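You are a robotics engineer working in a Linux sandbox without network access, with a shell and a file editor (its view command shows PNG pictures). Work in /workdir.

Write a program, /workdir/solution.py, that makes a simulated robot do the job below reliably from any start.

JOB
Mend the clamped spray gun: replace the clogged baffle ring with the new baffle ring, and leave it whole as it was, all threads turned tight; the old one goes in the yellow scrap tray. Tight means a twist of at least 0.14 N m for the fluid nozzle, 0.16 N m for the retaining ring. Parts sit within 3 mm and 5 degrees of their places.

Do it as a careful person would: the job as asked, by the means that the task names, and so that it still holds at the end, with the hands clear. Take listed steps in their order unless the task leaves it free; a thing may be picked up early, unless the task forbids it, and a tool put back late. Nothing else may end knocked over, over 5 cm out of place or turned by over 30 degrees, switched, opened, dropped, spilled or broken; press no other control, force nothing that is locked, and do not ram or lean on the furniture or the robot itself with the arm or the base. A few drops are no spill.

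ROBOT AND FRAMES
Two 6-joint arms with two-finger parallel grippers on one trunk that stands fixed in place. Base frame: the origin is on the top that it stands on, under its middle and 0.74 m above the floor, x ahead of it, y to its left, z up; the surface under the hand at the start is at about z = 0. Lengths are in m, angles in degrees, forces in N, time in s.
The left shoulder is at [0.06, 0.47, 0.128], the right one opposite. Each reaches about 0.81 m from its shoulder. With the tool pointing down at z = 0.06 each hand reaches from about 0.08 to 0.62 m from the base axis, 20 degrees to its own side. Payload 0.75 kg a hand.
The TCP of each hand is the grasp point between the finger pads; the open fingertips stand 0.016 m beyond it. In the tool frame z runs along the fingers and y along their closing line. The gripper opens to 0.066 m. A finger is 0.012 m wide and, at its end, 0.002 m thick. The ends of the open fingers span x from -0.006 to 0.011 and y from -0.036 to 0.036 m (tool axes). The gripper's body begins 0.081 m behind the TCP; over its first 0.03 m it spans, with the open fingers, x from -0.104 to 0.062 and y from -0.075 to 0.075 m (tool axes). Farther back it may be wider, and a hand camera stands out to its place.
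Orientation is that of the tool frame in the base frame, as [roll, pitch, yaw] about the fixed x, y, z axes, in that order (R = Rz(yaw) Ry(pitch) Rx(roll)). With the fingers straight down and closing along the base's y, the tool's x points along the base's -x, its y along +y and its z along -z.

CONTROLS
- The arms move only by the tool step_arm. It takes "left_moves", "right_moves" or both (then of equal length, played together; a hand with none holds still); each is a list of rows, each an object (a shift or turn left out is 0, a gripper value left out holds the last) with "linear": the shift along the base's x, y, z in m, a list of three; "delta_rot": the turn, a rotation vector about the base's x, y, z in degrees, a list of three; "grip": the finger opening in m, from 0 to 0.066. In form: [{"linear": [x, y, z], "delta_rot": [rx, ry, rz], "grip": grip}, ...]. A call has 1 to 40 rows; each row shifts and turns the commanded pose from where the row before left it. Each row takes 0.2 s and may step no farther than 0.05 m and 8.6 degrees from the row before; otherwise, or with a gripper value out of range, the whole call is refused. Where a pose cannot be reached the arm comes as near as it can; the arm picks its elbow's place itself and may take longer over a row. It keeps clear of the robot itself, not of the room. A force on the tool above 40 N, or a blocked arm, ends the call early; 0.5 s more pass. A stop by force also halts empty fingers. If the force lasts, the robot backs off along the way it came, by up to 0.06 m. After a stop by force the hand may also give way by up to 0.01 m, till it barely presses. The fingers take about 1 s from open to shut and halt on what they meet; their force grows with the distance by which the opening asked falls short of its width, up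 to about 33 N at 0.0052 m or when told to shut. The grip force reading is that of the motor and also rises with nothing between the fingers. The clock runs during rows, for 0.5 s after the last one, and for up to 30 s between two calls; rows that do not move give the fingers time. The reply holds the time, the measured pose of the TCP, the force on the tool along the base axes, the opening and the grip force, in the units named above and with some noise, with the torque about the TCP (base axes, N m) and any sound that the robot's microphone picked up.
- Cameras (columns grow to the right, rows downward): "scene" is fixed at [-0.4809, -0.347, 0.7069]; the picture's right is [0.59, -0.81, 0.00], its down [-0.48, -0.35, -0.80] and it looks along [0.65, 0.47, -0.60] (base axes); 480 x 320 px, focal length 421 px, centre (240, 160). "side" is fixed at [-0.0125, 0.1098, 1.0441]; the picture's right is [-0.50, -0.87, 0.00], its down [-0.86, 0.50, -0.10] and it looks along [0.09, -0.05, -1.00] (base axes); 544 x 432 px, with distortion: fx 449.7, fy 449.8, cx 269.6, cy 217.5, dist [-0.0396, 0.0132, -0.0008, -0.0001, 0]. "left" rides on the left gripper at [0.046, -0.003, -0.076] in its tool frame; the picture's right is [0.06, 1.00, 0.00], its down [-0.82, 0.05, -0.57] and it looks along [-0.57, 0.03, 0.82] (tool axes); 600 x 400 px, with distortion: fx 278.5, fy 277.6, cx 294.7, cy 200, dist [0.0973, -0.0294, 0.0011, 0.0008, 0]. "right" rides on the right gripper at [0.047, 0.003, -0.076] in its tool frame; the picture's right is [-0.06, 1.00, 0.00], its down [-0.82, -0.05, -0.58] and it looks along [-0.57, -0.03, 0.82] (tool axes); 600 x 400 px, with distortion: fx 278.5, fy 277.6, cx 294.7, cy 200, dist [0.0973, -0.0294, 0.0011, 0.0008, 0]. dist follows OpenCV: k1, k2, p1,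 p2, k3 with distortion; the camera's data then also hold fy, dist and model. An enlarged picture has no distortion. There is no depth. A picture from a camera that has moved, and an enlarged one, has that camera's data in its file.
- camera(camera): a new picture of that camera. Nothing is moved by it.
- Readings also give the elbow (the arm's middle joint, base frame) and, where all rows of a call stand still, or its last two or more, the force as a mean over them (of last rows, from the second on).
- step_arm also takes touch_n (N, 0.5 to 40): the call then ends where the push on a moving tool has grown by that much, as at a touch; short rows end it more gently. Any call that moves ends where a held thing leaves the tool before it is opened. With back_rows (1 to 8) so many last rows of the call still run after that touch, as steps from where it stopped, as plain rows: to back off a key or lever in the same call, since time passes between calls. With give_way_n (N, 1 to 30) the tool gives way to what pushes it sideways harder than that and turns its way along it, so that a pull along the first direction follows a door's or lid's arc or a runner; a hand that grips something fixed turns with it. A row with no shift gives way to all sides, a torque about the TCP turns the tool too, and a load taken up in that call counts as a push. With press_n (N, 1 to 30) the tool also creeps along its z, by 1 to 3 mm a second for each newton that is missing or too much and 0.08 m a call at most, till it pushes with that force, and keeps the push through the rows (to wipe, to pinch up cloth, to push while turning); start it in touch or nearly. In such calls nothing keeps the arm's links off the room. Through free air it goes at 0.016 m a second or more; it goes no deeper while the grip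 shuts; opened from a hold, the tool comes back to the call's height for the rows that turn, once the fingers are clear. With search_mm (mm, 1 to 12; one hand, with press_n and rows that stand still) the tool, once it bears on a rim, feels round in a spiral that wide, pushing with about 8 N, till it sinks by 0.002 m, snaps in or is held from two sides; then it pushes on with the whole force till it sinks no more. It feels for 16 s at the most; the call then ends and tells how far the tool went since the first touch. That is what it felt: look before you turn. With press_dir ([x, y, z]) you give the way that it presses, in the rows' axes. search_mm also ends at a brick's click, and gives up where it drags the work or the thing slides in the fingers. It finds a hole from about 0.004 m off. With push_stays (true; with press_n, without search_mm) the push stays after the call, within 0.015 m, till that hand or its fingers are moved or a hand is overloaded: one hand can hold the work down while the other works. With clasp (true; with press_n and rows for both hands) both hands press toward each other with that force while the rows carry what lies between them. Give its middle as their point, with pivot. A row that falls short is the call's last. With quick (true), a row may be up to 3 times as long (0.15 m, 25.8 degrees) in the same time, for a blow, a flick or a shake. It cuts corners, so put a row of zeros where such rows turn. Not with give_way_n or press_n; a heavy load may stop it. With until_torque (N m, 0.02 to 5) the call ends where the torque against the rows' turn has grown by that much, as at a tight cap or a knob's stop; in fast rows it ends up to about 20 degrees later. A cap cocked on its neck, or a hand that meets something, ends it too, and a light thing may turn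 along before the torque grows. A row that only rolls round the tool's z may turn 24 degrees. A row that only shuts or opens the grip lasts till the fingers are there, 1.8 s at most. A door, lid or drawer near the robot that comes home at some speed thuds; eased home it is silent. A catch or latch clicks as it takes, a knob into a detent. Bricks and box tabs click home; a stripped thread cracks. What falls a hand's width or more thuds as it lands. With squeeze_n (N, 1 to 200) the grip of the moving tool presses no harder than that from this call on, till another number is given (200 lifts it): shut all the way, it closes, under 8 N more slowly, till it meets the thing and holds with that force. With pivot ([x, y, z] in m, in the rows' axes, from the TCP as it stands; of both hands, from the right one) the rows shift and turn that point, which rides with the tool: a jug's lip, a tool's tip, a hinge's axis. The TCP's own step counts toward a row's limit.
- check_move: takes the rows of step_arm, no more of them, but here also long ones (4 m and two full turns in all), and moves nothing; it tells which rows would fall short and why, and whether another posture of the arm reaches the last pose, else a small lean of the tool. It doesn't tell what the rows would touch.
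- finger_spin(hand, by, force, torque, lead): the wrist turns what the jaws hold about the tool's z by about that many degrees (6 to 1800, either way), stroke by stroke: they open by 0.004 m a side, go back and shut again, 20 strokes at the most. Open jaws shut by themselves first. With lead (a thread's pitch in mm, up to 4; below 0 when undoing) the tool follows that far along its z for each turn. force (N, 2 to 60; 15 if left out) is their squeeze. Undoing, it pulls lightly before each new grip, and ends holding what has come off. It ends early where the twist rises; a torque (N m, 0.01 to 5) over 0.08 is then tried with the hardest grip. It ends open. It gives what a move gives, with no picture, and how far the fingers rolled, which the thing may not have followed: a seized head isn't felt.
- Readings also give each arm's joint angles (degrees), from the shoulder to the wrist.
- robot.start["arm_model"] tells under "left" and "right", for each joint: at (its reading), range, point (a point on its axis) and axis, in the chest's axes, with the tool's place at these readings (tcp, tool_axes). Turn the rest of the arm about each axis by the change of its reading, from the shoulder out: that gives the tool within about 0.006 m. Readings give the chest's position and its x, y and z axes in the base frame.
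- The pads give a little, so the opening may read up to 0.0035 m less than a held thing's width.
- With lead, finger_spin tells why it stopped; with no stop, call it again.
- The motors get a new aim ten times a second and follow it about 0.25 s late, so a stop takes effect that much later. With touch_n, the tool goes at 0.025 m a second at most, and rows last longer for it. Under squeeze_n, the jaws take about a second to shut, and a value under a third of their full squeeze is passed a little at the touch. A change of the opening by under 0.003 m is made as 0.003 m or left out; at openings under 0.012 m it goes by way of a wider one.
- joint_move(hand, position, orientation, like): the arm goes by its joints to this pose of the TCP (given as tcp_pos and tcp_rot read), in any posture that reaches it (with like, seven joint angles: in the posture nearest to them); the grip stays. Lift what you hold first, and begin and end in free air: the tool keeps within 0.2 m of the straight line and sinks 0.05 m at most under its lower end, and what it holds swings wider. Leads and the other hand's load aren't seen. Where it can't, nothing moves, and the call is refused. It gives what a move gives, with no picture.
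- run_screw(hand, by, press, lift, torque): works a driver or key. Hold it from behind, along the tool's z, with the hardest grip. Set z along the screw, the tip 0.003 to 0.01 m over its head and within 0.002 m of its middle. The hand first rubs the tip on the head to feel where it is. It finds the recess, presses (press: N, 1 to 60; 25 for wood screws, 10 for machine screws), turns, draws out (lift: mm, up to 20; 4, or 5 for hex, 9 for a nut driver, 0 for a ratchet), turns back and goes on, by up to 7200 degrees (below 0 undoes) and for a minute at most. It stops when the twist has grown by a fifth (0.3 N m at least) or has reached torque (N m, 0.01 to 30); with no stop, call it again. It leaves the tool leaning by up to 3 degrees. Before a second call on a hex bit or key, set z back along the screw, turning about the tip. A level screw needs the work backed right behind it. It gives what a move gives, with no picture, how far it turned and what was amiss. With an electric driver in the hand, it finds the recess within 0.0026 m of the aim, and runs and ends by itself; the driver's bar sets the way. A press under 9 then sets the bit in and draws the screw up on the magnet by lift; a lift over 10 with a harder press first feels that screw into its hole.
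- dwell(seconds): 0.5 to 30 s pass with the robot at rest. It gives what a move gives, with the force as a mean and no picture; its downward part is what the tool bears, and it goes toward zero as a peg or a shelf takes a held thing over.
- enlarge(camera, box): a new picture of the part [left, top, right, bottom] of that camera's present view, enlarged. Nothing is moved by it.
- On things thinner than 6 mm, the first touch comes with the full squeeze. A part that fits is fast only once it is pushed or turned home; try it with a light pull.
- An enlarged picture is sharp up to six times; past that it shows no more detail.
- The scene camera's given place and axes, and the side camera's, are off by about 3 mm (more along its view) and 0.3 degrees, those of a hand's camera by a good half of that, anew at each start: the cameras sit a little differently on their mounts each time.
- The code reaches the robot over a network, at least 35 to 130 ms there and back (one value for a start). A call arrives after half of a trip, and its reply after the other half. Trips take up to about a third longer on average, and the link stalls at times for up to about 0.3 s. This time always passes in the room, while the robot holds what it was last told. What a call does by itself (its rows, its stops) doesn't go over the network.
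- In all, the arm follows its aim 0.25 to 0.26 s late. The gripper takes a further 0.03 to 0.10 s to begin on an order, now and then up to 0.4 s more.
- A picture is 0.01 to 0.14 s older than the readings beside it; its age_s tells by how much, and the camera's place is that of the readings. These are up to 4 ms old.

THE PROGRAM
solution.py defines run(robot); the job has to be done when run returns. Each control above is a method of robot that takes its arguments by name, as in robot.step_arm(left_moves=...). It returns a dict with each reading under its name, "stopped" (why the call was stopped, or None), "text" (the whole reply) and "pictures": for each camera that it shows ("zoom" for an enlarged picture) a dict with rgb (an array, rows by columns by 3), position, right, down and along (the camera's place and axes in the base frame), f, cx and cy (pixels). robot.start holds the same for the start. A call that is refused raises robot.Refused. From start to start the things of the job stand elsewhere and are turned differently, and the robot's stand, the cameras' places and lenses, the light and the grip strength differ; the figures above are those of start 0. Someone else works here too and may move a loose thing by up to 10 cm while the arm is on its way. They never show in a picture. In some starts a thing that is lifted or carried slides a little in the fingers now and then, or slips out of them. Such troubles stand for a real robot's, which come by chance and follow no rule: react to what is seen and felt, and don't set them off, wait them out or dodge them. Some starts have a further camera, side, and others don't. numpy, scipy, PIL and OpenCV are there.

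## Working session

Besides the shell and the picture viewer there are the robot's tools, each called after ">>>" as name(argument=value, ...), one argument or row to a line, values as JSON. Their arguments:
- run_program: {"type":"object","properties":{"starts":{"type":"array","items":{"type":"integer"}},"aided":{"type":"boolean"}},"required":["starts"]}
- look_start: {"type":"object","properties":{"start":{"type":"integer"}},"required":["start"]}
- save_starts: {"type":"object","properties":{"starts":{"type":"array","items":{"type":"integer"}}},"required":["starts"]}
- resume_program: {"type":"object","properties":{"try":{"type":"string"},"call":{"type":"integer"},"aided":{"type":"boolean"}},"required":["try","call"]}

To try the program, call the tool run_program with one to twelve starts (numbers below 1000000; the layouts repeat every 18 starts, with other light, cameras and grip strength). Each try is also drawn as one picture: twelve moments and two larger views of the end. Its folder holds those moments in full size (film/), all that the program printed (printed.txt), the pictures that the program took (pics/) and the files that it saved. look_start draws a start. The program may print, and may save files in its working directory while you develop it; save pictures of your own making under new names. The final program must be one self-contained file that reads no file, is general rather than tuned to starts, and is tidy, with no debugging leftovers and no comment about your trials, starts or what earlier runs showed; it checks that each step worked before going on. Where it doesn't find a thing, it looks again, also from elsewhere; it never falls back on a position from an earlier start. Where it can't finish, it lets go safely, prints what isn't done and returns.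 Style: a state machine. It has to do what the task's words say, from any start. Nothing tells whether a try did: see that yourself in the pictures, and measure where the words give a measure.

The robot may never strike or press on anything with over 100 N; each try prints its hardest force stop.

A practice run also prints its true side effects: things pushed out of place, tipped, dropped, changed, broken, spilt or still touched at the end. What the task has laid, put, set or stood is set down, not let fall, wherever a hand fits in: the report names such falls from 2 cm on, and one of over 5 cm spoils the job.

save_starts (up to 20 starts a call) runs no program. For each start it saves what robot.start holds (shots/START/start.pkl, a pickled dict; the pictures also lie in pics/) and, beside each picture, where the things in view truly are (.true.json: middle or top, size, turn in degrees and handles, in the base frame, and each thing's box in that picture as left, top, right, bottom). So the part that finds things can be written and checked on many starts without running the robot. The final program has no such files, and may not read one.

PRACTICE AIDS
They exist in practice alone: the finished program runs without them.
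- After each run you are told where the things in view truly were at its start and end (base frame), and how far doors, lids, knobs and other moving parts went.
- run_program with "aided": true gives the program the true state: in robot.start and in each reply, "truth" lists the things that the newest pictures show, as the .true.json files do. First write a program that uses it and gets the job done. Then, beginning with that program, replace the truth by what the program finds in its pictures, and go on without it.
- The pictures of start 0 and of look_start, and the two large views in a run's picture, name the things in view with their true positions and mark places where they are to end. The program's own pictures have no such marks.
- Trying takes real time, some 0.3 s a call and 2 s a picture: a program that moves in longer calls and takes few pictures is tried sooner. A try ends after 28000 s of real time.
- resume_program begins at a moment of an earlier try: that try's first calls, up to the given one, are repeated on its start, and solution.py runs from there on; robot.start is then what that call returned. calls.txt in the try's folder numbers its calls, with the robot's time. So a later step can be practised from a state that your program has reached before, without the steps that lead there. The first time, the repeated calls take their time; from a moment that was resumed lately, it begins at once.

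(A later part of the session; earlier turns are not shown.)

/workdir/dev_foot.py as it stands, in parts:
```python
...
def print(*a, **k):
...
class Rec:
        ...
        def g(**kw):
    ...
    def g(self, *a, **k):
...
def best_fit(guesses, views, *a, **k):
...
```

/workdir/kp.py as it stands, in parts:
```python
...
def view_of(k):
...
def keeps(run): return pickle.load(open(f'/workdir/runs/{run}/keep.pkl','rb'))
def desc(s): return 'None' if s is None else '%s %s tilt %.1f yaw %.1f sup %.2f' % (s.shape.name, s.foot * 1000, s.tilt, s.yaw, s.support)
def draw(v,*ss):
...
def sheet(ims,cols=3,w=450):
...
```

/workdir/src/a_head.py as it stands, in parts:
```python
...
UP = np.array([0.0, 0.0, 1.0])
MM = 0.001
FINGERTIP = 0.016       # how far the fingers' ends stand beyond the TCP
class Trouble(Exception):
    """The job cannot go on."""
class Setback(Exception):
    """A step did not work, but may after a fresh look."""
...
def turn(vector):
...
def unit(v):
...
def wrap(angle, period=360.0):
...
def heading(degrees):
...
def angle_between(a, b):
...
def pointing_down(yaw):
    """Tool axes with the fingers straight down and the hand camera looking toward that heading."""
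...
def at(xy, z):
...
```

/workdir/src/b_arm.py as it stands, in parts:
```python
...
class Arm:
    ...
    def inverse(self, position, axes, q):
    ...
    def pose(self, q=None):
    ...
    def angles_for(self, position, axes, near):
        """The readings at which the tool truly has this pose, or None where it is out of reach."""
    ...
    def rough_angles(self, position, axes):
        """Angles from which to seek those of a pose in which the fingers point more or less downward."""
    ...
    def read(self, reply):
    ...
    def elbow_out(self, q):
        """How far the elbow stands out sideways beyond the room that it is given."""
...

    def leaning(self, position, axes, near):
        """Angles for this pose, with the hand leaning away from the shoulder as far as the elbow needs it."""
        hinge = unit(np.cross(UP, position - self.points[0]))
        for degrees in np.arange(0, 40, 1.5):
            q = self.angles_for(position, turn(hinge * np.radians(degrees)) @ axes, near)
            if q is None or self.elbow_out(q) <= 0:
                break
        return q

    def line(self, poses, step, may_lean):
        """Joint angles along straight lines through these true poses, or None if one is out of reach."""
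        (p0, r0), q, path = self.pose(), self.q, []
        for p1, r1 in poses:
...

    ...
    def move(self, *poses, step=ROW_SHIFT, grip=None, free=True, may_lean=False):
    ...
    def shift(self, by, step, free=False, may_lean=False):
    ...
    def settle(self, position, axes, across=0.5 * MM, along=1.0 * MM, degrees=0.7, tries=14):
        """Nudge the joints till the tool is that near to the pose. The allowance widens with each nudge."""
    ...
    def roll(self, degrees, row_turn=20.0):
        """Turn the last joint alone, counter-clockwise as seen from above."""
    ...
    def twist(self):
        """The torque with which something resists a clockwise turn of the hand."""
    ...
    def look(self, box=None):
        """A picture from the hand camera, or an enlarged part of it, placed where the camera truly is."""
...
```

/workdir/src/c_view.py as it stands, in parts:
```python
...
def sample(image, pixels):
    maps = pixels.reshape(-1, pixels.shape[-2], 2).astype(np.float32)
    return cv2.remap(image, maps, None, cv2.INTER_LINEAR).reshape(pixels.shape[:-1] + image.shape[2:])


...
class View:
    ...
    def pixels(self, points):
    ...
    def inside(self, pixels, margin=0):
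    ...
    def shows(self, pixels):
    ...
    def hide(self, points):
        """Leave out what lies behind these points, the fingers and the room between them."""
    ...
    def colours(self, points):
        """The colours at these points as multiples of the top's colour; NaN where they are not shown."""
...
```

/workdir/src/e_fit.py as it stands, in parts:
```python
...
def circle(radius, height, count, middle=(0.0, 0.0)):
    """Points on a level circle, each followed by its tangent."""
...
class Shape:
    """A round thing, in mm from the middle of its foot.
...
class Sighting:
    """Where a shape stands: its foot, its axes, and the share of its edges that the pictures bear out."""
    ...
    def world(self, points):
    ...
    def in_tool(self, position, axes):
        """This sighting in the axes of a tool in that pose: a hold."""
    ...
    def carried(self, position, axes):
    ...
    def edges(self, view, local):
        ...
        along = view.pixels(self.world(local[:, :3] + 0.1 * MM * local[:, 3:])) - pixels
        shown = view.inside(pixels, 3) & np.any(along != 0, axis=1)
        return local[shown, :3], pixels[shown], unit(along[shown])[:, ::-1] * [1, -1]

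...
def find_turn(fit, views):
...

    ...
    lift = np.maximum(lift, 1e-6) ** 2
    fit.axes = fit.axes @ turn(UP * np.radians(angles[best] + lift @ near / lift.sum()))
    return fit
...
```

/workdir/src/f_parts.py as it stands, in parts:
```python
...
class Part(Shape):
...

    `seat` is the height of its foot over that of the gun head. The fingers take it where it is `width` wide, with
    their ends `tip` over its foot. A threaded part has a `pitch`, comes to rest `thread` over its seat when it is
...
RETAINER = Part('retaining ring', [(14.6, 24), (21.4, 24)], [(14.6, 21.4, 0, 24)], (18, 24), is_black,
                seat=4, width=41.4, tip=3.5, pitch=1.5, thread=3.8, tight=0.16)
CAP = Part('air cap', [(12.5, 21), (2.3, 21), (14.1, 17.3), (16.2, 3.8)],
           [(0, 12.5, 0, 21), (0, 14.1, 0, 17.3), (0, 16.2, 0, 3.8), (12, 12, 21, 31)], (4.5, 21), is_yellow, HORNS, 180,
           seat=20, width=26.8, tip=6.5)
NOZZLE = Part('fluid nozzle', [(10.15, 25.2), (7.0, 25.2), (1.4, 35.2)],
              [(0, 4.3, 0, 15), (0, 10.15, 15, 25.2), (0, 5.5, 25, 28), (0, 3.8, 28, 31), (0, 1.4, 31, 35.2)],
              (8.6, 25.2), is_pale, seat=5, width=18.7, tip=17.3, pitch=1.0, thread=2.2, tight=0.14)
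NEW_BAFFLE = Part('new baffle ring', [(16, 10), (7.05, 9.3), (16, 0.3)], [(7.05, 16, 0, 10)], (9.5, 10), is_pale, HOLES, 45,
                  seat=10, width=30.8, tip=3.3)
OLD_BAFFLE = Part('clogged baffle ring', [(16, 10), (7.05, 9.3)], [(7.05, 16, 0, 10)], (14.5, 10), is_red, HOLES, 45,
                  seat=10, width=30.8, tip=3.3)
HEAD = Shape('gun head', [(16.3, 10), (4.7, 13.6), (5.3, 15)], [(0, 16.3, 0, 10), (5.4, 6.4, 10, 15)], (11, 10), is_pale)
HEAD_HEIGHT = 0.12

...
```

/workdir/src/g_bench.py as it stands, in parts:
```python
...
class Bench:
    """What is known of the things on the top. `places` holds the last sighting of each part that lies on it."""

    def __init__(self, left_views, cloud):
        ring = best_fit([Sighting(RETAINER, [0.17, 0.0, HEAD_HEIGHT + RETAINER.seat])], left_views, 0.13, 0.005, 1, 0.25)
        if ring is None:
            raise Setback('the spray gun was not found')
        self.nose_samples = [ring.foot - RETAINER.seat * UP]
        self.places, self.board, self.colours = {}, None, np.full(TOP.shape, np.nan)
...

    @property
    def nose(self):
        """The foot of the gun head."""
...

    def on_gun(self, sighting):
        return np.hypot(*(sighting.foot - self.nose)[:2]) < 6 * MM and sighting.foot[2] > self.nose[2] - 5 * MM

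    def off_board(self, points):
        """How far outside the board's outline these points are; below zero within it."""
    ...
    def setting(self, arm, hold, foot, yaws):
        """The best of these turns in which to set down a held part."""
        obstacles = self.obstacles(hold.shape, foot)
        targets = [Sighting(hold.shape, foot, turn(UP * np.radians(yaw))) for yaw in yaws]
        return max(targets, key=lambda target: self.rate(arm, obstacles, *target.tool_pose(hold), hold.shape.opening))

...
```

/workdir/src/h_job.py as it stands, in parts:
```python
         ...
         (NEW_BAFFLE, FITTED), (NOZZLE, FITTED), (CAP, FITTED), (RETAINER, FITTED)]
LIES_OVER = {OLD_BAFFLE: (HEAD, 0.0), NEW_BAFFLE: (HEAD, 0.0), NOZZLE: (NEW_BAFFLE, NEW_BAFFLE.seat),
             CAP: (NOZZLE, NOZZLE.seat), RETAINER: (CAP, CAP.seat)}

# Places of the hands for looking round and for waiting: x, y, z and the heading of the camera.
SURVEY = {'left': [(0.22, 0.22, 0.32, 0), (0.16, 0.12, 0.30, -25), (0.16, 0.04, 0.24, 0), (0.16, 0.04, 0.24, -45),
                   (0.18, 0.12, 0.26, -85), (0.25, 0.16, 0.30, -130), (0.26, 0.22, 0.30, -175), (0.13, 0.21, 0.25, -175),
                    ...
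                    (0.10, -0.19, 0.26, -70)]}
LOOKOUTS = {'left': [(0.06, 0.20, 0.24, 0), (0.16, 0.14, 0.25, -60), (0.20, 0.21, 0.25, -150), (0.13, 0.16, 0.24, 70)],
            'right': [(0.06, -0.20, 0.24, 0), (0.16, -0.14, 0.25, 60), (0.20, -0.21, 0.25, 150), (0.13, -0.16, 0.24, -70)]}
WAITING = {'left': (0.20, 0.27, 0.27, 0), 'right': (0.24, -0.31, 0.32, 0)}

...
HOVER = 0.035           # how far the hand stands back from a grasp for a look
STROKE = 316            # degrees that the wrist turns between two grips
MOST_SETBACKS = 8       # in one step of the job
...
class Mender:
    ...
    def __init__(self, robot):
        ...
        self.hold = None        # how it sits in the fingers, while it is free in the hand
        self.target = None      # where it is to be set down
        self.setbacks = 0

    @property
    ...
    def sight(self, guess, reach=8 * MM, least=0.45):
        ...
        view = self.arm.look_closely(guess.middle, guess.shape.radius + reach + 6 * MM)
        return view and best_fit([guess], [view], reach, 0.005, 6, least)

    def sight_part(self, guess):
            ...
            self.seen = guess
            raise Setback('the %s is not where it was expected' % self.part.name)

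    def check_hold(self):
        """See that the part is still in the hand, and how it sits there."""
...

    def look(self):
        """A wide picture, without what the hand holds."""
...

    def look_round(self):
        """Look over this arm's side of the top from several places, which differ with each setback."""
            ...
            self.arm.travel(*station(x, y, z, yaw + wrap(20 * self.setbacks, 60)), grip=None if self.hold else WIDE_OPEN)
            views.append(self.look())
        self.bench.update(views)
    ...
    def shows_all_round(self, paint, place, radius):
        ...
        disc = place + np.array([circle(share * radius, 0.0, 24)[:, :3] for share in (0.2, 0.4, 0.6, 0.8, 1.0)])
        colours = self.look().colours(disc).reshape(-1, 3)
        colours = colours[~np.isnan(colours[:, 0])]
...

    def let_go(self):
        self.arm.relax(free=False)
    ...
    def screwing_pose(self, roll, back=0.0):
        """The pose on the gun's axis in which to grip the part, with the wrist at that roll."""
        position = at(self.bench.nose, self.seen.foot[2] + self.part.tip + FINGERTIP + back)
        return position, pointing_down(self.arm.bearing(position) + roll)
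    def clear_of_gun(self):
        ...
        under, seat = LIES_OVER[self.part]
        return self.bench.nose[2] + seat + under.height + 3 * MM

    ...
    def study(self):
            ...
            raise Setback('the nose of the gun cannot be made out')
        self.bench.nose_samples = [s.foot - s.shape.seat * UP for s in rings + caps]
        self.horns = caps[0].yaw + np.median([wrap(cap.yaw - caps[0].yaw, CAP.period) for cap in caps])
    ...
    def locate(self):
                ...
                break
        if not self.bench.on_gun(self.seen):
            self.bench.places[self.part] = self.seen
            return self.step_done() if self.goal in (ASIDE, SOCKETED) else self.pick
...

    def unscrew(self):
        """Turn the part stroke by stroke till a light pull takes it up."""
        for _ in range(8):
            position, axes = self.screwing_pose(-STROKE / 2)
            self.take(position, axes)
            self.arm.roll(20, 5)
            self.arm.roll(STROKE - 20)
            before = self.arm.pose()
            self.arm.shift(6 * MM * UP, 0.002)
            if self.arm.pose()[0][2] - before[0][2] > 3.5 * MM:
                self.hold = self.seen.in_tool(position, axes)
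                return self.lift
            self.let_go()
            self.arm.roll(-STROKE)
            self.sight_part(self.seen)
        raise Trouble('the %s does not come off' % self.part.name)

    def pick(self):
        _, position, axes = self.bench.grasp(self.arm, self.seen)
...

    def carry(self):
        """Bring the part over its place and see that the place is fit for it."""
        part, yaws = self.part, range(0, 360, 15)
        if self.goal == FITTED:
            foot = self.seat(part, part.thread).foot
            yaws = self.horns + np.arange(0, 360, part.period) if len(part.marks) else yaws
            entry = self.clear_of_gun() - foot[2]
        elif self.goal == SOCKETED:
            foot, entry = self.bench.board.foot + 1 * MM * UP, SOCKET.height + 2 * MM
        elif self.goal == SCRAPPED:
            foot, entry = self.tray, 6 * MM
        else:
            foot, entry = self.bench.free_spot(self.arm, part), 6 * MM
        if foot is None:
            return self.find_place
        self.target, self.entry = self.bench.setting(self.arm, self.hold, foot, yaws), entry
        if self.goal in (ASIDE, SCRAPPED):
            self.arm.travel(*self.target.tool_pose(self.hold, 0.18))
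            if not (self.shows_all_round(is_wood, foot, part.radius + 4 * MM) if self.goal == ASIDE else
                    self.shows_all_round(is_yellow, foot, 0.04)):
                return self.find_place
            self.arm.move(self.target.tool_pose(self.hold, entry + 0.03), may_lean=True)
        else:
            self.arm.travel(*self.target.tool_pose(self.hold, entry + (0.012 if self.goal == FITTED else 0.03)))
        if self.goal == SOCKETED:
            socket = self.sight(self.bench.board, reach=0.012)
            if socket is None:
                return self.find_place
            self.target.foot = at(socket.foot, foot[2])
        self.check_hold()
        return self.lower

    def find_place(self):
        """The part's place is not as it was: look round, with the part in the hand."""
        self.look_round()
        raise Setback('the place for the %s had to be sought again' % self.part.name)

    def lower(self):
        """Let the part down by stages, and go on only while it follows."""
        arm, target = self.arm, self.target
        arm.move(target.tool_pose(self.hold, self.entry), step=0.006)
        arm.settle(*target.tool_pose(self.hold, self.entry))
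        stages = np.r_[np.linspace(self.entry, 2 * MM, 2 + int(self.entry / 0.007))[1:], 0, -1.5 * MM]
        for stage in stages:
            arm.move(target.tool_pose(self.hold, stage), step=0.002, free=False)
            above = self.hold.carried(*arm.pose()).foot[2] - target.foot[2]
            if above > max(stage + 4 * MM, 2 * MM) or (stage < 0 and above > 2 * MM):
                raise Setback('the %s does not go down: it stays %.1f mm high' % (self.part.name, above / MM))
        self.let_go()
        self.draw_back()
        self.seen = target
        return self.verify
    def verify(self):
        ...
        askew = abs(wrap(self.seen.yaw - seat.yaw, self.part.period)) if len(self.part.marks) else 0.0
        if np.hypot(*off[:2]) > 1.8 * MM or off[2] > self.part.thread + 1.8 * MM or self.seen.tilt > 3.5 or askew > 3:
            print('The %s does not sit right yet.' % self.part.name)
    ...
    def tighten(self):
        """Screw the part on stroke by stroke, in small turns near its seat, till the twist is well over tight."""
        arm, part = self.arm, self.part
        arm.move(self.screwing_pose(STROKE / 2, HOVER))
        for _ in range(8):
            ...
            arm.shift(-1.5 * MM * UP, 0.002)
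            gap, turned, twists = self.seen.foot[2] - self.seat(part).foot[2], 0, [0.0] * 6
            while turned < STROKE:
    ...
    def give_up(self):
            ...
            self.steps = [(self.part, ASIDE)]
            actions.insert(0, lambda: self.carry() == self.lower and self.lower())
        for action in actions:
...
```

View /workdir/view/a.png

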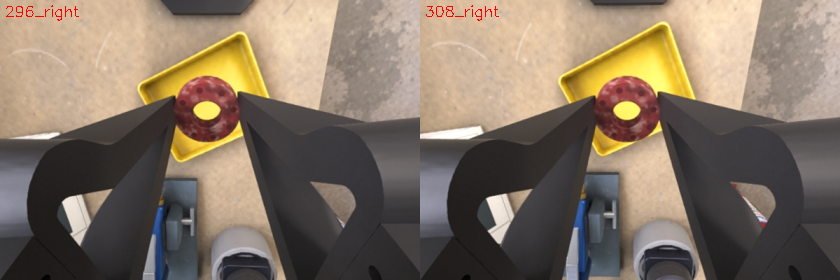

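```bash
cd /workdir && grep -n -A2 "^VERIFY t 359" runs/019_start1/notes.txt | cut -c1-170; tail -22 runs/019_start1/notes.txt | grep -v "settle\|mv miss" | cut -c1-330; cat surv.py | head -30; cat devkit.py | head -40
```

```text
126:VERIFY t 359 call 245 pic 58 clogged baffle ring/put in the scrap tray p [ 100.7 -237.4   56.7] yaw 87
127-   fit  clogged baffle ring [ 108.9 -239.1    3.3] tilt 0.5 yaw 104.9 sup 0.86 views 1 pic 59 TRUE [ 103. -240.] z 4 tilt 0 yaw -76.0
128-BEGIN_STEP t 359 call 246 pic 59 new baffle ring/fitted p [ 100.7 -237.4   56.7] yaw 87
   fit  retaining ring [133.3  41.1 128.1] tilt 0.1 yaw -120.0 sup 0.65 views 1 pic 111 TRUE [129.  42.] z 129 tilt 0 yaw -67.0
TIGHTEN t 875 call 668 pic 111 retaining ring/fitted p [134.4  39.9 184.2] yaw -80
0.05 0.10 0.06 0.06 0.04 0.05 0.05 0.04    fit  retaining ring [133.7  41.5 126.9] tilt 0.3 yaw -120.0 sup 0.59 views 1 pic 112 TRUE [129.  42.] z 128 tilt 0 yaw -17.0
0.07 0.08 0.08 0.03 0.02 0.06 0.08 0.01    fit  retaining ring [133.3  41.4 125.6] tilt 0.2 yaw -120.0 sup 0.55 views 1 pic 113 TRUE [129.  42.] z 126 tilt 0 yaw 27.0
0.06 0.05 0.06 0.04 0.05 0.02 0.05 0.05    fit  retaining ring [133.5  41.3 124.2] tilt 0.1 yaw -120.0 sup 0.51 views 1 pic 114 TRUE [129.  42.] z 125 tilt 0 yaw 73.0
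0.00 0.09 0.04 0.06 0.02 0.05 0.07 0.08 0.06 0.04 0.03 0.04 0.07 0.19 0.29 0.69    fit  retaining ring [133.4  40.7 123.2] tilt 0.5 yaw 90.1 sup 0.55 views 1 pic 115 TRUE [129.  42.] z 124 tilt 0 yaw -83.0
BEGIN_STEP t 978 call 753 pic 115  p [135.3  44.1 177.1] yaw -79
FINISH t 978 call 753 pic 115  p [135.3  44.1 177.1] yaw -79
   PRINT Done.
END 982.3 754
from xp import *
import glob
def load(i, cal=True):
    f=sorted(glob.glob(f'/workdir/runs/01[56]_start{i}/survey.pkl'))[-1]
    start,out=pickle.load(open(f,'rb')); rb=Fake(start); arms={n:Arm(rb,n) for n in ('left','right')}
    views=[View(dict(arms[o['arm']].lens,rgb=cv2.imdecode(o['rgb'],1)),arms[o['arm']],o['q']) for o in out]
    for a in arms.values():
        vs=[v for v in views if v.arm is a]; a.fingers=fixed_pixels(vs)
        for v in vs: v.hidden=a.fingers
    c=f'/workdir/cache/cal{i}.pkl'
    if not os.path.exists(c):
        t=time.time(); cloud=calibrate(list(arms.values()),views); print(i,'cal %.1fs'%(time.time()-t),len(cloud))
        pickle.dump((cloud,[a.errors for a in arms.values()]),open(c,'wb'))
    cloud,E=pickle.load(open(c,'rb'))
    for a,e in zip(arms.values(),E): a.errors=e
    for v in views: v.place()
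    return arms['left'],arms['right'],views,cloud,{t['name']:t for t in start['truth']}
if __name__=='__main__':
    os.makedirs('/workdir/cache',exist_ok=True)
    for i in map(int,sys.argv[1:]): load(i)
import pickle, sys, os, time, numpy as np
def load_src(names=None):
    import glob
    ns = {'__name__': 'srcmod'}
    import types
    m = types.ModuleType('srcmod'); sys.modules['srcmod'] = m
    for f in sorted(glob.glob('/workdir/src/*.py')):
        if names and os.path.basename(f)[0] not in names: continue
        exec(compile(open(f).read(), f, 'exec'), m.__dict__)
    return m
class Rec:
    """records the calls"""
    def __init__(s, robot):
        s.__dict__.update(r=robot, start=robot.start, Refused=robot.Refused, log=[('start', {}, robot.start)])
    def __getattr__(s, n):
        if n.startswith('__'): raise AttributeError(n)
        f = getattr(s.r, n)
        def g(**kw):
            r = f(**kw); s.log.append((n, kw, r)); return r
        return g
    def __reduce__(s): return (dict, ())
    def save(s): pickle.dump(s.log, open('log.pkl', 'wb'))
class Fake:
    def __init__(s, start): s.start = start
_f = None
def note(*a):
    global _f
    if _f is None: _f = open('notes.txt', 'w')
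    print(*a, file=_f, flush=True)
def extra(r):
    return [l for l in r['text'].split('\n') if not any(l.startswith(x) for x in ('left_', 'right_', 'chest', 'time_s', 'left joints', 'right joints'))]
np.set_printoptions(precision=2, suppress=True, linewidth=200)
```

```bash
cd /workdir && cat > t18.py <<'E'
from surv import *
L,R,views,cloud,T=load(1)
p=np.array([.0105,.148,.022]); 
for z in (.059,.04,.028,.022):
    p[2]=z; a=pointing_down(-96); t=L.inverse(p,a,L.rough_angles(p,a)); print(z,np.degrees(t),np.degrees(L.limits).T)
E
python3 t18.py
```

```text
0.059 [ 98.72   3.1  120.41   0.01  56.53   2.68] [[-175. -104.    2. -175. -105. -175.]
 [ 175.   70.  178.  175.  126.  175.]]
0.04 [ 98.72   5.29 121.94   0.01  52.81   2.68] [[-175. -104.    2. -175. -105. -175.]
 [ 175.   70.  178.  175.  126.  175.]]
0.028 [ 98.72   6.79 122.79   0.01  50.47   2.68] [[-175. -104.    2. -175. -105. -175.]
 [ 175.   70.  178.  175.  126.  175.]]
0.022 [ 98.72   7.57 123.18   0.01  49.3    2.68] [[-175. -104.    2. -175. -105. -175.]
 [ 175.   70.  178.  175.  126.  175.]]
```

```bash
cd /workdir && cat > t19.py <<'E'
from kp import *
TH = Shape('gun head', [(5.3, 15), (4.7, 13.6)], [(5.4, 6.4, 10, 15), (7.05, 16, 10, 20)], (5.9, 15), is_pale)
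ims=[]
for k in keeps('019_start1'):
    if k['pic'] in (64,65,68):
        v=view_of(k); g=Sighting(TH,k['fit'][0]-[0,0,.01]); s=best_fit([g],[v],.004,.0005,.5,.0); print(desc(s),k['fit'][0]*1000)
        c=v.pixels(g.world(np.array([0,0,.016]))).astype(int); ims.append(draw(v,s)[c[1]-100:c[1]+100,c[0]-150:c[0]+150])
sheet(ims,3,330)
E
python3 t19.py
```

```text
gun head [133.11  41.72 119.75] tilt 0.0 yaw -0.0 sup 0.37 [133.99  41.13 129.74]
gun head [133.08  41.2  120.07] tilt 0.0 yaw 0.0 sup 0.55 [133.8   41.17 130.07]
gun head [133.28  40.7  120.12] tilt 0.0 yaw -0.0 sup 0.37 [133.53  40.63 130.09]
```

View /workdir/view/a.png

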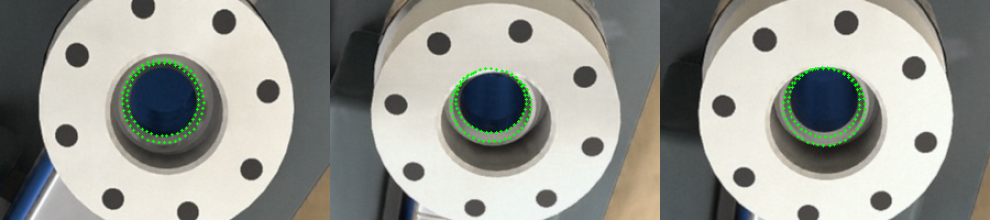

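```bash
cd /workdir && cat > ed.py <<'E'
def edit(f, *pairs):
    f='/workdir/src/'+f if '/' not in f else f
    s=open(f).read()
    for a,b in pairs:
        if isinstance(a,tuple):
            assert s.count(a[0])==1,(a[0],s.count(a[0])); i=s.index(a[0]); j=s.index(a[1],i+len(a[0])); s=s[:i]+b+s[j:]
        else:
            assert s.count(a)==1,(a,s.count(a)); s=s.replace(a,b)
    open(f,'w').write(s)
E
python3 - <<'E'
from ed import edit
edit('b_arm.py',
(('    def leaning(','    def line('),'''    def leaning(self, position, axes, near):
        """Angles for this pose, with the hand leaning as little as the elbow's room and the wrist's range allow."""
        hinge, best = unit(np.cross(UP, position - self.points[0])), None
        for degrees in np.r_[np.arange(0, 40, 1.5), np.arange(-2, -20, -2)]:
            q = self.angles_for(position, turn(hinge * np.radians(degrees)) @ axes, near)
            if q is not None and (best is None or self.elbow_out(q) < self.elbow_out(best)):
                best = q
            if best is not None and self.elbow_out(best) <= 0:
                break
        return best

'''))
edit('c_view.py',
('''    maps = pixels.reshape''','''    if pixels.size == 0:
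        return np.zeros(pixels.shape[:-1] + image.shape[2:])
    maps = pixels.reshape'''))
edit('e_fit.py',
('shown = view.inside(pixels, 3) & np.any','shown = view.shows(pixels) & np.any'),
('np.radians(angles[best] + lift @ near / lift.sum()))','np.radians(wrap(angles[best] + lift @ near / lift.sum(), fit.shape.period)))'))
edit('f_parts.py',
(('    `seat` is the height','HOLES ='),'''    `seat` is the height of its foot over that of the gun head, and `gate` the height over its seat from which on it
    fits closely. The fingers take it where it is `width` wide, with their ends `tip` over its foot. A threaded part
    has a `pitch`, comes to rest `thread` over its seat when it is put on, and is `tight` at that twist (N m).
    """

    def __init__(self, *shape, seat, gate, width, tip, pitch=0.0, thread=0.0, tight=0.0):
        super().__init__(*shape)
        self.seat, self.gate, self.width, self.tip = np.array([seat, gate, width, tip]) * MM
        self.pitch, self.thread, self.tight = pitch * MM, thread * MM, tight
        self.opening = self.width + 17 * MM


'''),
('seat=4, width=41.4, tip=3.5, pitch=1.5, thread=3.8','seat=4, gate=20, width=41.4, tip=3.5, pitch=1.5, thread=4.6'),
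('seat=20, width','seat=20, gate=10.2, width'),
('seat=5, width=18.7, tip=17.3, pitch=1.0, thread=2.2','seat=5, gate=10, width=18.7, tip=17.3, pitch=1.0, thread=2.8'),
('''is_pale, HOLES, 45,
                  seat=10, width''','''is_pale, HOLES, 45,
                  seat=10, gate=5, width'''),
('''is_red, HOLES, 45,
                  seat=10, width''','''is_red, HOLES, 45,
                  seat=10, gate=5, width'''),
('''HEAD_HEIGHT =''','''THROAT = Shape('gun throat', [(4.7, 13.6), (6.4, 15)], [(5.4, 6.4, 10, 15), (7.05, 16, 10, 20)], (2.5, 13.6), is_black)
HEAD_HEIGHT ='''))
edit('g_bench.py',
('''    """What is known of the things on the top. `places` holds the last sighting of each part that lies on it."""''',
'''    """What is known of the things on the top.

    `nose` is the foot of the gun head, and `places` holds the last sighting of each part that lies on the top.
    """'''),
('self.nose_samples = [ring.foot - RETAINER.seat * UP]','self.nose = ring.foot - RETAINER.seat * UP'),
(('    @property\n    def nose','    def on_gun'),''),
('''    def off_board(''','''    def follow_gun(self, sighting):
        """The vice can creep on the top, so each sighting of something on the gun tells anew where that is."""
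        if self.on_gun(sighting):
            self.nose = at(sighting.foot, self.nose[2])

    def off_board('''),
('< 6 * MM and sighting.foot[2] > self.nose[2] - 5 * MM','< 0.015 and sighting.foot[2] > self.nose[2] - 5 * MM'),
('''        """The best of these turns in which to set down a held part."""''','''        """The best of these turns in which to set down a held part; the first one if it is about as good as any."""'''),
('''        return max(targets, key=lambda target: self.rate(arm, obstacles, *target.tool_pose(hold), hold.shape.opening))''',
'''        ratings = [self.rate(arm, obstacles, *target.tool_pose(hold), hold.shape.opening) for target in targets]
        return targets[0 if ratings[0] > 0.5 and len(targets) == 2 else int(np.argmax(ratings))]'''))
edit('h_job.py',
(('LIES_OVER =','\n# Places'),'''LIES_OVER = {OLD_BAFFLE: (HEAD, 0.0), NEW_BAFFLE: (HEAD, 0.0), NOZZLE: (THROAT, 0.0),
             CAP: (NOZZLE, NOZZLE.seat), RETAINER: (CAP, CAP.seat)}
'''),
(('LOOKOUTS =','WAITING ='),'''LOOKOUTS = {'left': [(0.06, 0.20, 0.24, 0), (0.16, 0.14, 0.25, -60), (0.20, 0.21, 0.25, -150), (0.13, 0.16, 0.24, 45)],
            'right': [(0.06, -0.20, 0.24, 0), (0.16, -0.14, 0.25, 60), (0.20, -0.21, 0.25, 150), (0.13, -0.16, 0.24, -45)]}
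'''),
('''        self.target = None      # where it is to be set down
''','''        self.target = None      # where it is to be set down
        self.gate = 0.0         # from what height over that place on it has to be let down with care
'''),
('''        return view and best_fit([guess], [view], reach, 0.005, 6, least)
''','''        return view and best_fit([guess], [self.without_load(view)], reach, 0.005, 6, least)
'''),
('''            raise Setback('the %s is not where it was expected' % self.part.name)
''','''            raise Setback('the %s is not where it was expected' % self.part.name)
        self.bench.follow_gun(self.seen)
'''),
(('    def look(self):','    def look_round'),'''    def without_load(self, view):
        if self.hold is not None:
            rings = [circle(outer, z, 16)[:, :3] for _, outer, *heights in self.part.body for z in heights]
            view.hide(self.hold.carried(*self.arm.pose()).world(np.vstack(rings)))
        return view

    def peek(self, place, distance):
        """Bring the hand to where its camera sees a place past the part in the fingers."""
        axes = self.target.tool_pose(self.hold)[1]
        self.go(place - axes @ [PAST_LOAD, 0, distance], axes)
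        leaning = self.arm.pose()[1]
        if angle_between(leaning[:, 2], axes[:, 2]) > 4:
            self.arm.move((place - leaning @ [PAST_LOAD, 0, distance], leaning), may_lean=True)

'''),
('views.append(self.look())','views.append(self.without_load(self.arm.look()))'),
('colours = self.look().colours(disc)','colours = self.without_load(self.arm.look()).colours(disc)'),
('STROKE = 316','PAST_LOAD = 0.024       # where, along the tool\'s x, the camera sees past what the hand holds\nSTROKE = 316'),
('position = at(self.bench.nose, self.seen.foot[2] + self.part.tip + FINGERTIP + back)','position = self.seen.foot + (self.part.tip + FINGERTIP + back) * UP'),
('''        return self.bench.nose[2] + seat + under.height + 3 * MM''','''        return self.bench.nose[2] + seat + under.height + 3 * MM'''),
('self.bench.nose_samples = [s.foot - s.shape.seat * UP for s in rings + caps]','self.bench.nose = np.median([s.foot - s.shape.seat * UP for s in rings + caps], axis=0)'),
('''        if not self.bench.on_gun(self.seen):
            self.bench.places''','''        self.bench.follow_gun(self.seen)
        if not self.bench.on_gun(self.seen):
            self.bench.places'''),
(('    def unscrew(self):','    def pick'),'''    def unscrew(self):
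        """Turn the part stroke by stroke till it is at the end of its thread and a light pull takes it up."""
        part = self.part
        for stroke in range(9):
            position, axes = self.screwing_pose(-STROKE / 2)
            self.take(position, axes)
            self.arm.roll(20, 5)
            self.arm.roll(STROKE - 20)
            if stroke * STROKE / 360 * part.pitch > 0.75 * part.thread and self.comes_up():
                self.hold = self.seen.in_tool(position, axes)
                return self.lift
            self.let_go()
            self.arm.roll(-STROKE)
            self.sight_part(self.seen)
        raise Trouble('the %s does not come off' % part.name)

'''),
('''    def let_go(self):''','''    def comes_up(self):
        """Whether the part in the fingers follows a pull that is too light to lift the vice."""
        start = self.arm.pose()[0][2]
        for least in (1.2 * MM, 4 * MM):
            self.arm.shift(3.5 * MM * UP, 0.002)
            if self.arm.pose()[0][2] - start < least:
                return False
        return True

    def let_go(self):'''),
(('    def carry(self):','    def find_place'),'''    def carry(self):
        """Bring the part near its place, and see that the place is where and as it should be."""
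        part, yaws = self.part, range(0, 360, 15)
        if self.goal == FITTED:
            foot, self.gate = self.seat(part, part.thread).foot, part.gate - part.thread
            yaws = self.horns + np.arange(0, 360, part.period) if len(part.marks) else yaws
            under = Sighting(LIES_OVER[part][0], self.bench.nose + LIES_OVER[part][1] * UP)
        elif self.goal == SOCKETED:
            foot, self.gate, under = self.bench.board.foot + 1 * MM * UP, SOCKET.height - 1 * MM, self.bench.board
        else:
            foot, self.gate, under = self.tray if self.goal == SCRAPPED else self.bench.free_spot(self.arm, part), 4 * MM, None
        if foot is None:
            return self.find_place
        self.target = self.bench.setting(self.arm, self.hold, foot, yaws)
        if under is None:
            self.peek(foot, 0.17)
            paint, radius = (is_yellow, 0.035) if self.goal == SCRAPPED else (is_wood, part.radius + 4 * MM)
            return self.approach if self.shows_all_round(paint, foot, radius) else self.find_place
        self.peek(under.middle, 0.09)
        under = self.sight(under, reach=0.012, least=0.3)
        if under is None:
            return self.find_place
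        self.bench.follow_gun(under)
        self.target.foot = at(under.foot, foot[2]) + 0.4 * MM * np.sqrt(max(self.setbacks - 1, 0)) * heading(137 * self.setbacks)
        return self.approach

    def approach(self):
        """Hold the part over its place, and see once more how it sits in the fingers."""
        clear = self.clear_of_gun() - self.target.foot[2] if self.goal == FITTED else self.gate
        self.arm.move(self.target.tool_pose(self.hold, clear + 0.04), may_lean=True)
        self.arm.move(self.target.tool_pose(self.hold, clear + 0.01), step=0.015)
        self.check_hold()
        self.arm.move(self.target.tool_pose(self.hold, clear + 3 * MM), step=0.006)
        if clear > self.gate + 5 * MM:
            self.arm.settle(*self.target.tool_pose(self.hold, clear + 3 * MM), across=1 * MM, along=2 * MM, degrees=1.5)
        return self.lower

'''),
(('        arm, target = self.arm, self.target\n','        self.let_go()\n        self.draw_back()\n        self.seen = target'),'''        arm, target = self.arm, self.target
        ready = target.tool_pose(self.hold, self.gate + 2 * MM)
        arm.move(ready, step=0.003, free=False)
        arm.settle(*ready, across=0.35 * MM if self.goal in (FITTED, SOCKETED) else 2 * MM)
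        last = -0.5 * MM if self.goal == FITTED else 0.3 * MM
        depths = self.gate - np.array([0.5, 3, 6, 11, 16]) * MM
        for stage in (*depths[depths > last + 1.5 * MM], last):
            arm.move(target.tool_pose(self.hold, stage), step=0.002, free=False)
            above = self.hold.carried(*arm.pose()).foot[2] - target.foot[2]
            if above > stage + 2.3 * MM:
                raise Setback('the %s does not go down: it stays %.1f mm high' % (self.part.name, above / MM))
'''),
('''        if np.hypot(*off[:2]) > 1.8 * MM or off[2] > self.part.thread + 1.8 * MM or''','''        if not self.bench.on_gun(self.seen) or off[2] > self.part.thread + 1.8 * MM or'''),
(('            gap, turned, twists =','                    self.let_go()\n                    self.draw_back()'),'''            gap, turned = self.seen.foot[2] - self.seat(part).foot[2], 0
            while turned < STROKE:
                near = gap - part.pitch * turned / 360 < 0.8 * MM or twists[-1] - idle > 0.5 * part.tight
                by = min(10 if near else 40, STROKE - turned)
                arm.roll(-by, 10)
                turned += by
                twists.append(arm.twist())
                idle = np.clip(np.median(twists[8:24]), 0.02, 0.08)
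                if np.mean(twists[-2:]) - idle > 1.6 * part.tight or np.mean(twists[-8:]) - idle > 1.1 * part.tight:
'''),
('''        arm, part = self.arm, self.part
        arm.move(self.screwing_pose''','''        arm, part, twists, idle = self.arm, self.part, [0.0] * 8, 0.05
        arm.move(self.screwing_pose'''),
('''actions.insert(0, lambda: self.carry() == self.lower and self.lower())''','''actions.insert(0, lambda: self.carry() == self.approach and self.approach()())'''),
)
E
./build.sh; grep -n "NOZZLE: (THROAT" src/h_job.py
```

```text
1575 solution.py
8:LIES_OVER = {OLD_BAFFLE: (HEAD, 0.0), NEW_BAFFLE: (HEAD, 0.0), NOZZLE: (THROAT, 0.0),
```

```bash
cd /workdir && cat > sm.py <<'E'
import sys,glob,re,os
SHORT=[('retaining ring','RET'),('air cap','CAP'),('fluid nozzle','NOZ'),('new baffle ring','NEW'),('clogged baffle ring','OLD'),('Setback: ',''),('the ',''),('laid aside','aside'),('stood in socket','sock'),('put in scrap tray','tray'),('does not go down: it stays','stuck'),(' mm high','')]
def sh(s):
    for a,b in SHORT: s=s.replace(a,b)
    return s
for run in sys.argv[1:]:
  for d in sorted(glob.glob(f'/workdir/runs/{run}*_start*' if '_' not in run else f'/workdir/runs/{run}'),key=lambda d:int(d.split('start')[1])):
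    if not os.path.exists(d+'/notes.txt'): print(d,'no notes'); continue
    L=open(d+'/notes.txt').read().split('\n'); out=[]; st=''; tw=[]; fm=0; cur=[]
    for l in L:
        m=re.match(r'([A-Z_]+) t (\d+) call (\d+) pic \d+ (.*?) p \[',l)
        if m:
            st='%s@%s'%(m[1].lower(),m[3])
            if m[1]=='SEARCH': out.append(st+' '+sh(m[4]))
            if cur: tw.append('/'.join(cur[-3:]).replace('0.','.')); cur=[]
        m=re.match(r'((?:-?\d\.\d\d )+)',l)
        if m: cur+=m[1].split()
        if 'PRINT' in l and 'Done.' not in l: out.append(st+' '+sh(l.split('PRINT ')[1])[:70])
        if re.search(r'^\s+! ',l) and 'hardest' not in l: out.append(sh(l.strip())[:90])
        if 'Error' in l: out.append(l[:150])
        m=re.search(r'F \[(.*?)\]',l)
        if m: fm=max(fm,max(abs(float(x)) for x in m[1].split(',')))
    print(d.split('/')[-1],'OK' if any('PRINT Done.' in l for l in L) else 'FAIL',L[-2].replace('END ',''),'F%.0f'%fm,' '.join(tw),'|','; '.join(out[:7]),'...%d more'%(len(out)-7) if len(out)>7 else '')
E
python3 sm.py 019_start1
```

```text
019_start1 OK 982.3 754 F26 .17/.30/.24 .19/.29/.69 | lower@132 left arm cannot reach [0.  0.1 0. ]; verify@268 The NEW does not sit right yet.; lower@321 NOZ stuck 7.4; verify@346 The NOZ does not sit right yet.; lower@476 CAP stuck 9.0; lower@485 CAP stuck 8.7; verify@513 The CAP does not sit right yet. ...4 more
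```

>>> run_program(
  starts=[0,3,7,11,12,14],
  aided=true,
)

```text
start 0: the program ran to its end; ended at 811 s after 502 calls; force stops 0; side effects: none; picture: runs/020_start0/film.png
truly, at the start (base frame, m): new baffle ring middle [0.111, 0.226, 0.017], turned -48.0 degrees; air cap middle [0.179, 0.04, 0.155], turned -90.0 degrees; retaining ring middle [0.179, 0.04, 0.136], turned -90.0 degrees; scrap top [0.135, -0.203, 0.004], turned -83.0 degrees; spray gun leaflet middle [0.397, 0.097, 0.133], turned -104.0 degrees; clamped spray gun middle [0.179, 0.01, 0.068], turned -90.0 degrees; gun parts board middle [0.143, 0.277, 0.014], turned -84.0 degrees; yellow scrap tray middle [0.135, -0.203, 0.015], turned -83.0 degrees
truly, at the end (base frame, m): new baffle ring middle [0.179, 0.041, 0.135], turned -44.0 degrees; air cap middle [-0.006, 0.144, 0.016], turned -167.0 degrees; fluid nozzle middle [0.179, 0.04, 0.142], turned -135.0 degrees; retaining ring middle [0.1, 0.142, 0.012], turned -121.0 degrees; clogged baffle ring middle [0.137, -0.198, 0.009], turned -91.0 degrees; scrap top [0.135, -0.202, 0.004], turned -83.0 degrees; gun parts board middle [0.143, 0.277, 0.014], turned -84.0 degrees; spray gun leaflet middle [0.445, 0.094, 0.133], turned -97.0 degrees; yellow scrap tray middle [0.135, -0.202, 0.015], turned -83.0 degrees; clamped spray gun middle [0.179, 0.01, 0.068], turned -90.0 degrees
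Not done: air cap not fitted; retaining ring not fitted

start 3: the program ran to its end; ended at 725 s after 554 calls; force stops 0; side effects: none; picture: runs/020_start3/film.png
truly, at the start (base frame, m): new baffle ring middle [0.15, 0.189, 0.017], turned 150.0 degrees; air cap middle [0.129, 0.04, 0.155], turned -90.0 degrees; retaining ring middle [0.129, 0.04, 0.136], turned -90.0 degrees; scrap top [0.158, -0.226, 0.004], turned -82.0 degrees; spray gun leaflet middle [0.333, 0.081, 0.133], turned -94.0 degrees; clamped spray gun middle [0.129, 0.01, 0.068], turned -90.0 degrees; yellow scrap tray middle [0.158, -0.226, 0.015], turned -82.0 degrees; gun parts board middle [0.083, 0.248, 0.014], turned -76.0 degrees
truly, at the end (base frame, m): new baffle ring middle [0.129, 0.04, 0.135], turned -45.0 degrees; air cap middle [0.129, 0.04, 0.155], turned -87.0 degrees; fluid nozzle middle [0.129, 0.04, 0.142], turned -119.0 degrees; retaining ring middle [0.129, 0.04, 0.136], turned -106.0 degrees; clogged baffle ring middle [0.16, -0.22, 0.009], turned -105.0 degrees; scrap top [0.158, -0.226, 0.004], turned -82.0 degrees; gun parts board middle [0.084, 0.248, 0.014], turned -77.0 degrees; spray gun leaflet middle [0.333, 0.081, 0.133], turned -94.0 degrees; yellow scrap tray middle [0.158, -0.226, 0.015], turned -82.0 degrees; clamped spray gun middle [0.129, 0.01, 0.068], turned -90.0 degrees
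Done.

start 7: the program ran to its end; ended at 750 s after 579 calls; force stops 0; side effects: none; picture: runs/020_start7/film.png
truly, at the start (base frame, m): new baffle ring middle [0.065, 0.324, 0.017], turned 67.0 degrees; air cap middle [0.179, 0.04, 0.155], turned -90.0 degrees; retaining ring middle [0.179, 0.04, 0.136], turned -90.0 degrees; scrap top [0.115, -0.244, 0.004], turned -75.0 degrees; spray gun leaflet middle [0.364, -0.014, 0.133], turned -87.0 degrees; gun parts board middle [0.102, 0.257, 0.014], turned -92.0 degrees; clamped spray gun middle [0.179, 0.01, 0.068], turned -90.0 degrees; lacquer bottle middle [0.179, -0.71, 0.02], turned -180.0 degrees; yellow scrap tray middle [0.115, -0.244, 0.015], turned -75.0 degrees; red touch-up bottle middle [0.079, -0.7, 0.02], turned -180.0 degrees
truly, at the end (base frame, m): new baffle ring middle [0.179, 0.041, 0.135], turned 91.0 degrees; air cap middle [0.179, 0.04, 0.156], turned -89.0 degrees; fluid nozzle middle [0.179, 0.04, 0.142], turned -73.0 degrees; retaining ring middle [0.179, 0.04, 0.136], turned -79.0 degrees; clogged baffle ring middle [0.116, -0.245, 0.009], turned -91.0 degrees; scrap top [0.115, -0.244, 0.004], turned -75.0 degrees; gun parts board middle [0.102, 0.257, 0.014], turned -92.0 degrees; yellow scrap tray middle [0.115, -0.244, 0.015], turned -75.0 degrees; clamped spray gun middle [0.179, 0.01, 0.068], turned -90.0 degrees; spray gun leaflet middle [0.364, -0.014, 0.133], turned -87.0 degrees
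Done.

start 11: the program ran to its end; ended at 758 s after 595 calls; force stops 0; side effects: none; picture: runs/020_start11/film.png
truly, at the start (base frame, m): new baffle ring middle [0.064, 0.293, 0.012], turned -7.0 degrees; air cap middle [0.129, -0.01, 0.155], turned -90.0 degrees; retaining ring middle [0.129, -0.01, 0.136], turned -90.0 degrees; scrap top [0.058, -0.261, 0.004], turned -65.0 degrees; spray gun leaflet middle [0.338, 0.007, 0.133], turned -81.0 degrees; clamped spray gun middle [0.129, -0.04, 0.068], turned -90.0 degrees; gun parts board middle [0.081, 0.202, 0.014], turned -56.0 degrees; yellow scrap tray middle [0.058, -0.261, 0.015], turned -65.0 degrees
truly, at the end (base frame, m): new baffle ring middle [0.129, -0.011, 0.135], turned 58.0 degrees; air cap middle [0.129, -0.01, 0.156], turned -88.0 degrees; fluid nozzle middle [0.129, -0.01, 0.142], turned -91.0 degrees; retaining ring middle [0.129, -0.01, 0.136], turned -78.0 degrees; clogged baffle ring middle [0.057, -0.268, 0.009], turned -76.0 degrees; scrap top [0.058, -0.261, 0.004], turned -65.0 degrees; gun parts board middle [0.081, 0.202, 0.014], turned -56.0 degrees; spray gun leaflet middle [0.345, 0.009, 0.133], turned -82.0 degrees; yellow scrap tray middle [0.058, -0.261, 0.015], turned -65.0 degrees; clamped spray gun middle [0.129, -0.04, 0.068], turned -90.0 degrees
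Done.

start 12: the program ran to its end; ended at 730 s after 591 calls; force stops 0; side effects: none; picture: runs/020_start12/film.png
truly, at the start (base frame, m): new baffle ring middle [0.084, 0.194, 0.017], turned -80.0 degrees; air cap middle [0.179, 0.04, 0.155], turned -90.0 degrees; retaining ring middle [0.179, 0.04, 0.136], turned -90.0 degrees; scrap top [0.106, -0.204, 0.004], turned -82.0 degrees; spray gun leaflet middle [0.396, 0.062, 0.133], turned -98.0 degrees; clamped spray gun middle [0.179, 0.01, 0.068], turned -90.0 degrees; yellow scrap tray middle [0.106, -0.204, 0.015], turned -82.0 degrees; gun parts board middle [0.104, 0.245, 0.014], turned -119.0 degrees
truly, at the end (base frame, m): new baffle ring middle [0.179, 0.04, 0.135], turned -135.0 degrees; air cap middle [0.179, 0.04, 0.156], turned -93.0 degrees; fluid nozzle middle [0.179, 0.04, 0.142], turned 140.0 degrees; retaining ring middle [0.179, 0.04, 0.136], turned -88.0 degrees; clogged baffle ring middle [0.106, -0.205, 0.009], turned -90.0 degrees; scrap top [0.106, -0.204, 0.004], turned -82.0 degrees; gun parts board middle [0.104, 0.245, 0.014], turned -119.0 degrees; spray gun leaflet middle [0.396, 0.062, 0.133], turned -98.0 degrees; yellow scrap tray middle [0.106, -0.204, 0.015], turned -82.0 degrees; clamped spray gun middle [0.179, 0.01, 0.068], turned -90.0 degrees
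Done.

start 14: the program ran to its end; ended at 738 s after 432 calls; force stops 0; side effects: none; picture: runs/020_start14/film.png
truly, at the start (base frame, m): new baffle ring middle [0.159, 0.184, 0.017], turned 112.0 degrees; air cap middle [0.179, 0.04, 0.155], turned -90.0 degrees; retaining ring middle [0.179, 0.04, 0.136], turned -90.0 degrees; scrap top [0.14, -0.238, 0.004], turned -58.0 degrees; spray gun leaflet middle [0.353, 0.052, 0.133], turned -91.0 degrees; clamped spray gun middle [0.179, 0.01, 0.068], turned -90.0 degrees; gun parts board middle [0.129, 0.24, 0.014], turned -74.0 degrees; lacquer bottle middle [0.179, -0.71, 0.02], turned -180.0 degrees; yellow scrap tray middle [0.14, -0.238, 0.015], turned -58.0 degrees; red touch-up bottle middle [0.079, -0.7, 0.02], turned -180.0 degrees
truly, at the end (base frame, m): new baffle ring middle [0.159, 0.184, 0.017], turned 112.0 degrees; air cap middle [0.154, 0.276, 0.028], turned -165.0 degrees; fluid nozzle middle [0.177, 0.218, 0.031], turned 138.0 degrees; retaining ring middle [0.115, 0.229, 0.024], turned -68.0 degrees; clogged baffle ring middle [0.093, -0.077, 0.005], turned -106.0 degrees; scrap top [0.14, -0.238, 0.004], turned -58.0 degrees; gun parts board middle [0.129, 0.24, 0.014], turned -74.0 degrees; spray gun leaflet middle [0.353, 0.052, 0.133], turned -91.0 degrees; yellow scrap tray middle [0.14, -0.238, 0.015], turned -58.0 degrees; clamped spray gun middle [0.177, 0.009, 0.068], turned -89.0 degrees
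Not done: clogged baffle ring not put in the scrap tray; new
```

```bash
cd /workdir && python3 sm.py 020
```

```text
020_start0 FAIL 811.0 502 F15 .15/.28/.29 | search@413 CAP/fitted; search@424 CAP/fitted; search@435 CAP/fitted; search@445 CAP/fitted; search@456 CAP/fitted; search@468 CAP/fitted; search@468 CAP is nowhere to be seen ...4 more
020_start3 OK 724.9 554 F12 .19/.28/.25 .21/.37/.36 |  
020_start7 OK 750.4 579 F13 .09/.19/.33 .05/.07/.04 .22/.33/.60 | tighten@471 RET is not where it was expected 
020_start11 OK 757.7 595 F13 .12/.26/.35 .32/.18/.50 | lower@307 NOZ stuck 10.7 
020_start12 OK 730.3 591 F13 .16/.33/.27 .22/.34/.59 |  
020_start14 FAIL 737.8 432 F16  | unscrew@157 fingers missed NOZ; unscrew@170 fingers missed NOZ; unscrew@178 fingers missed NOZ; unscrew@192 fingers missed NOZ; unscrew@203 fingers missed NOZ; unscrew@211 fingers missed NOZ; find_place@320 place for OLD had to be sought again ...9 more
```

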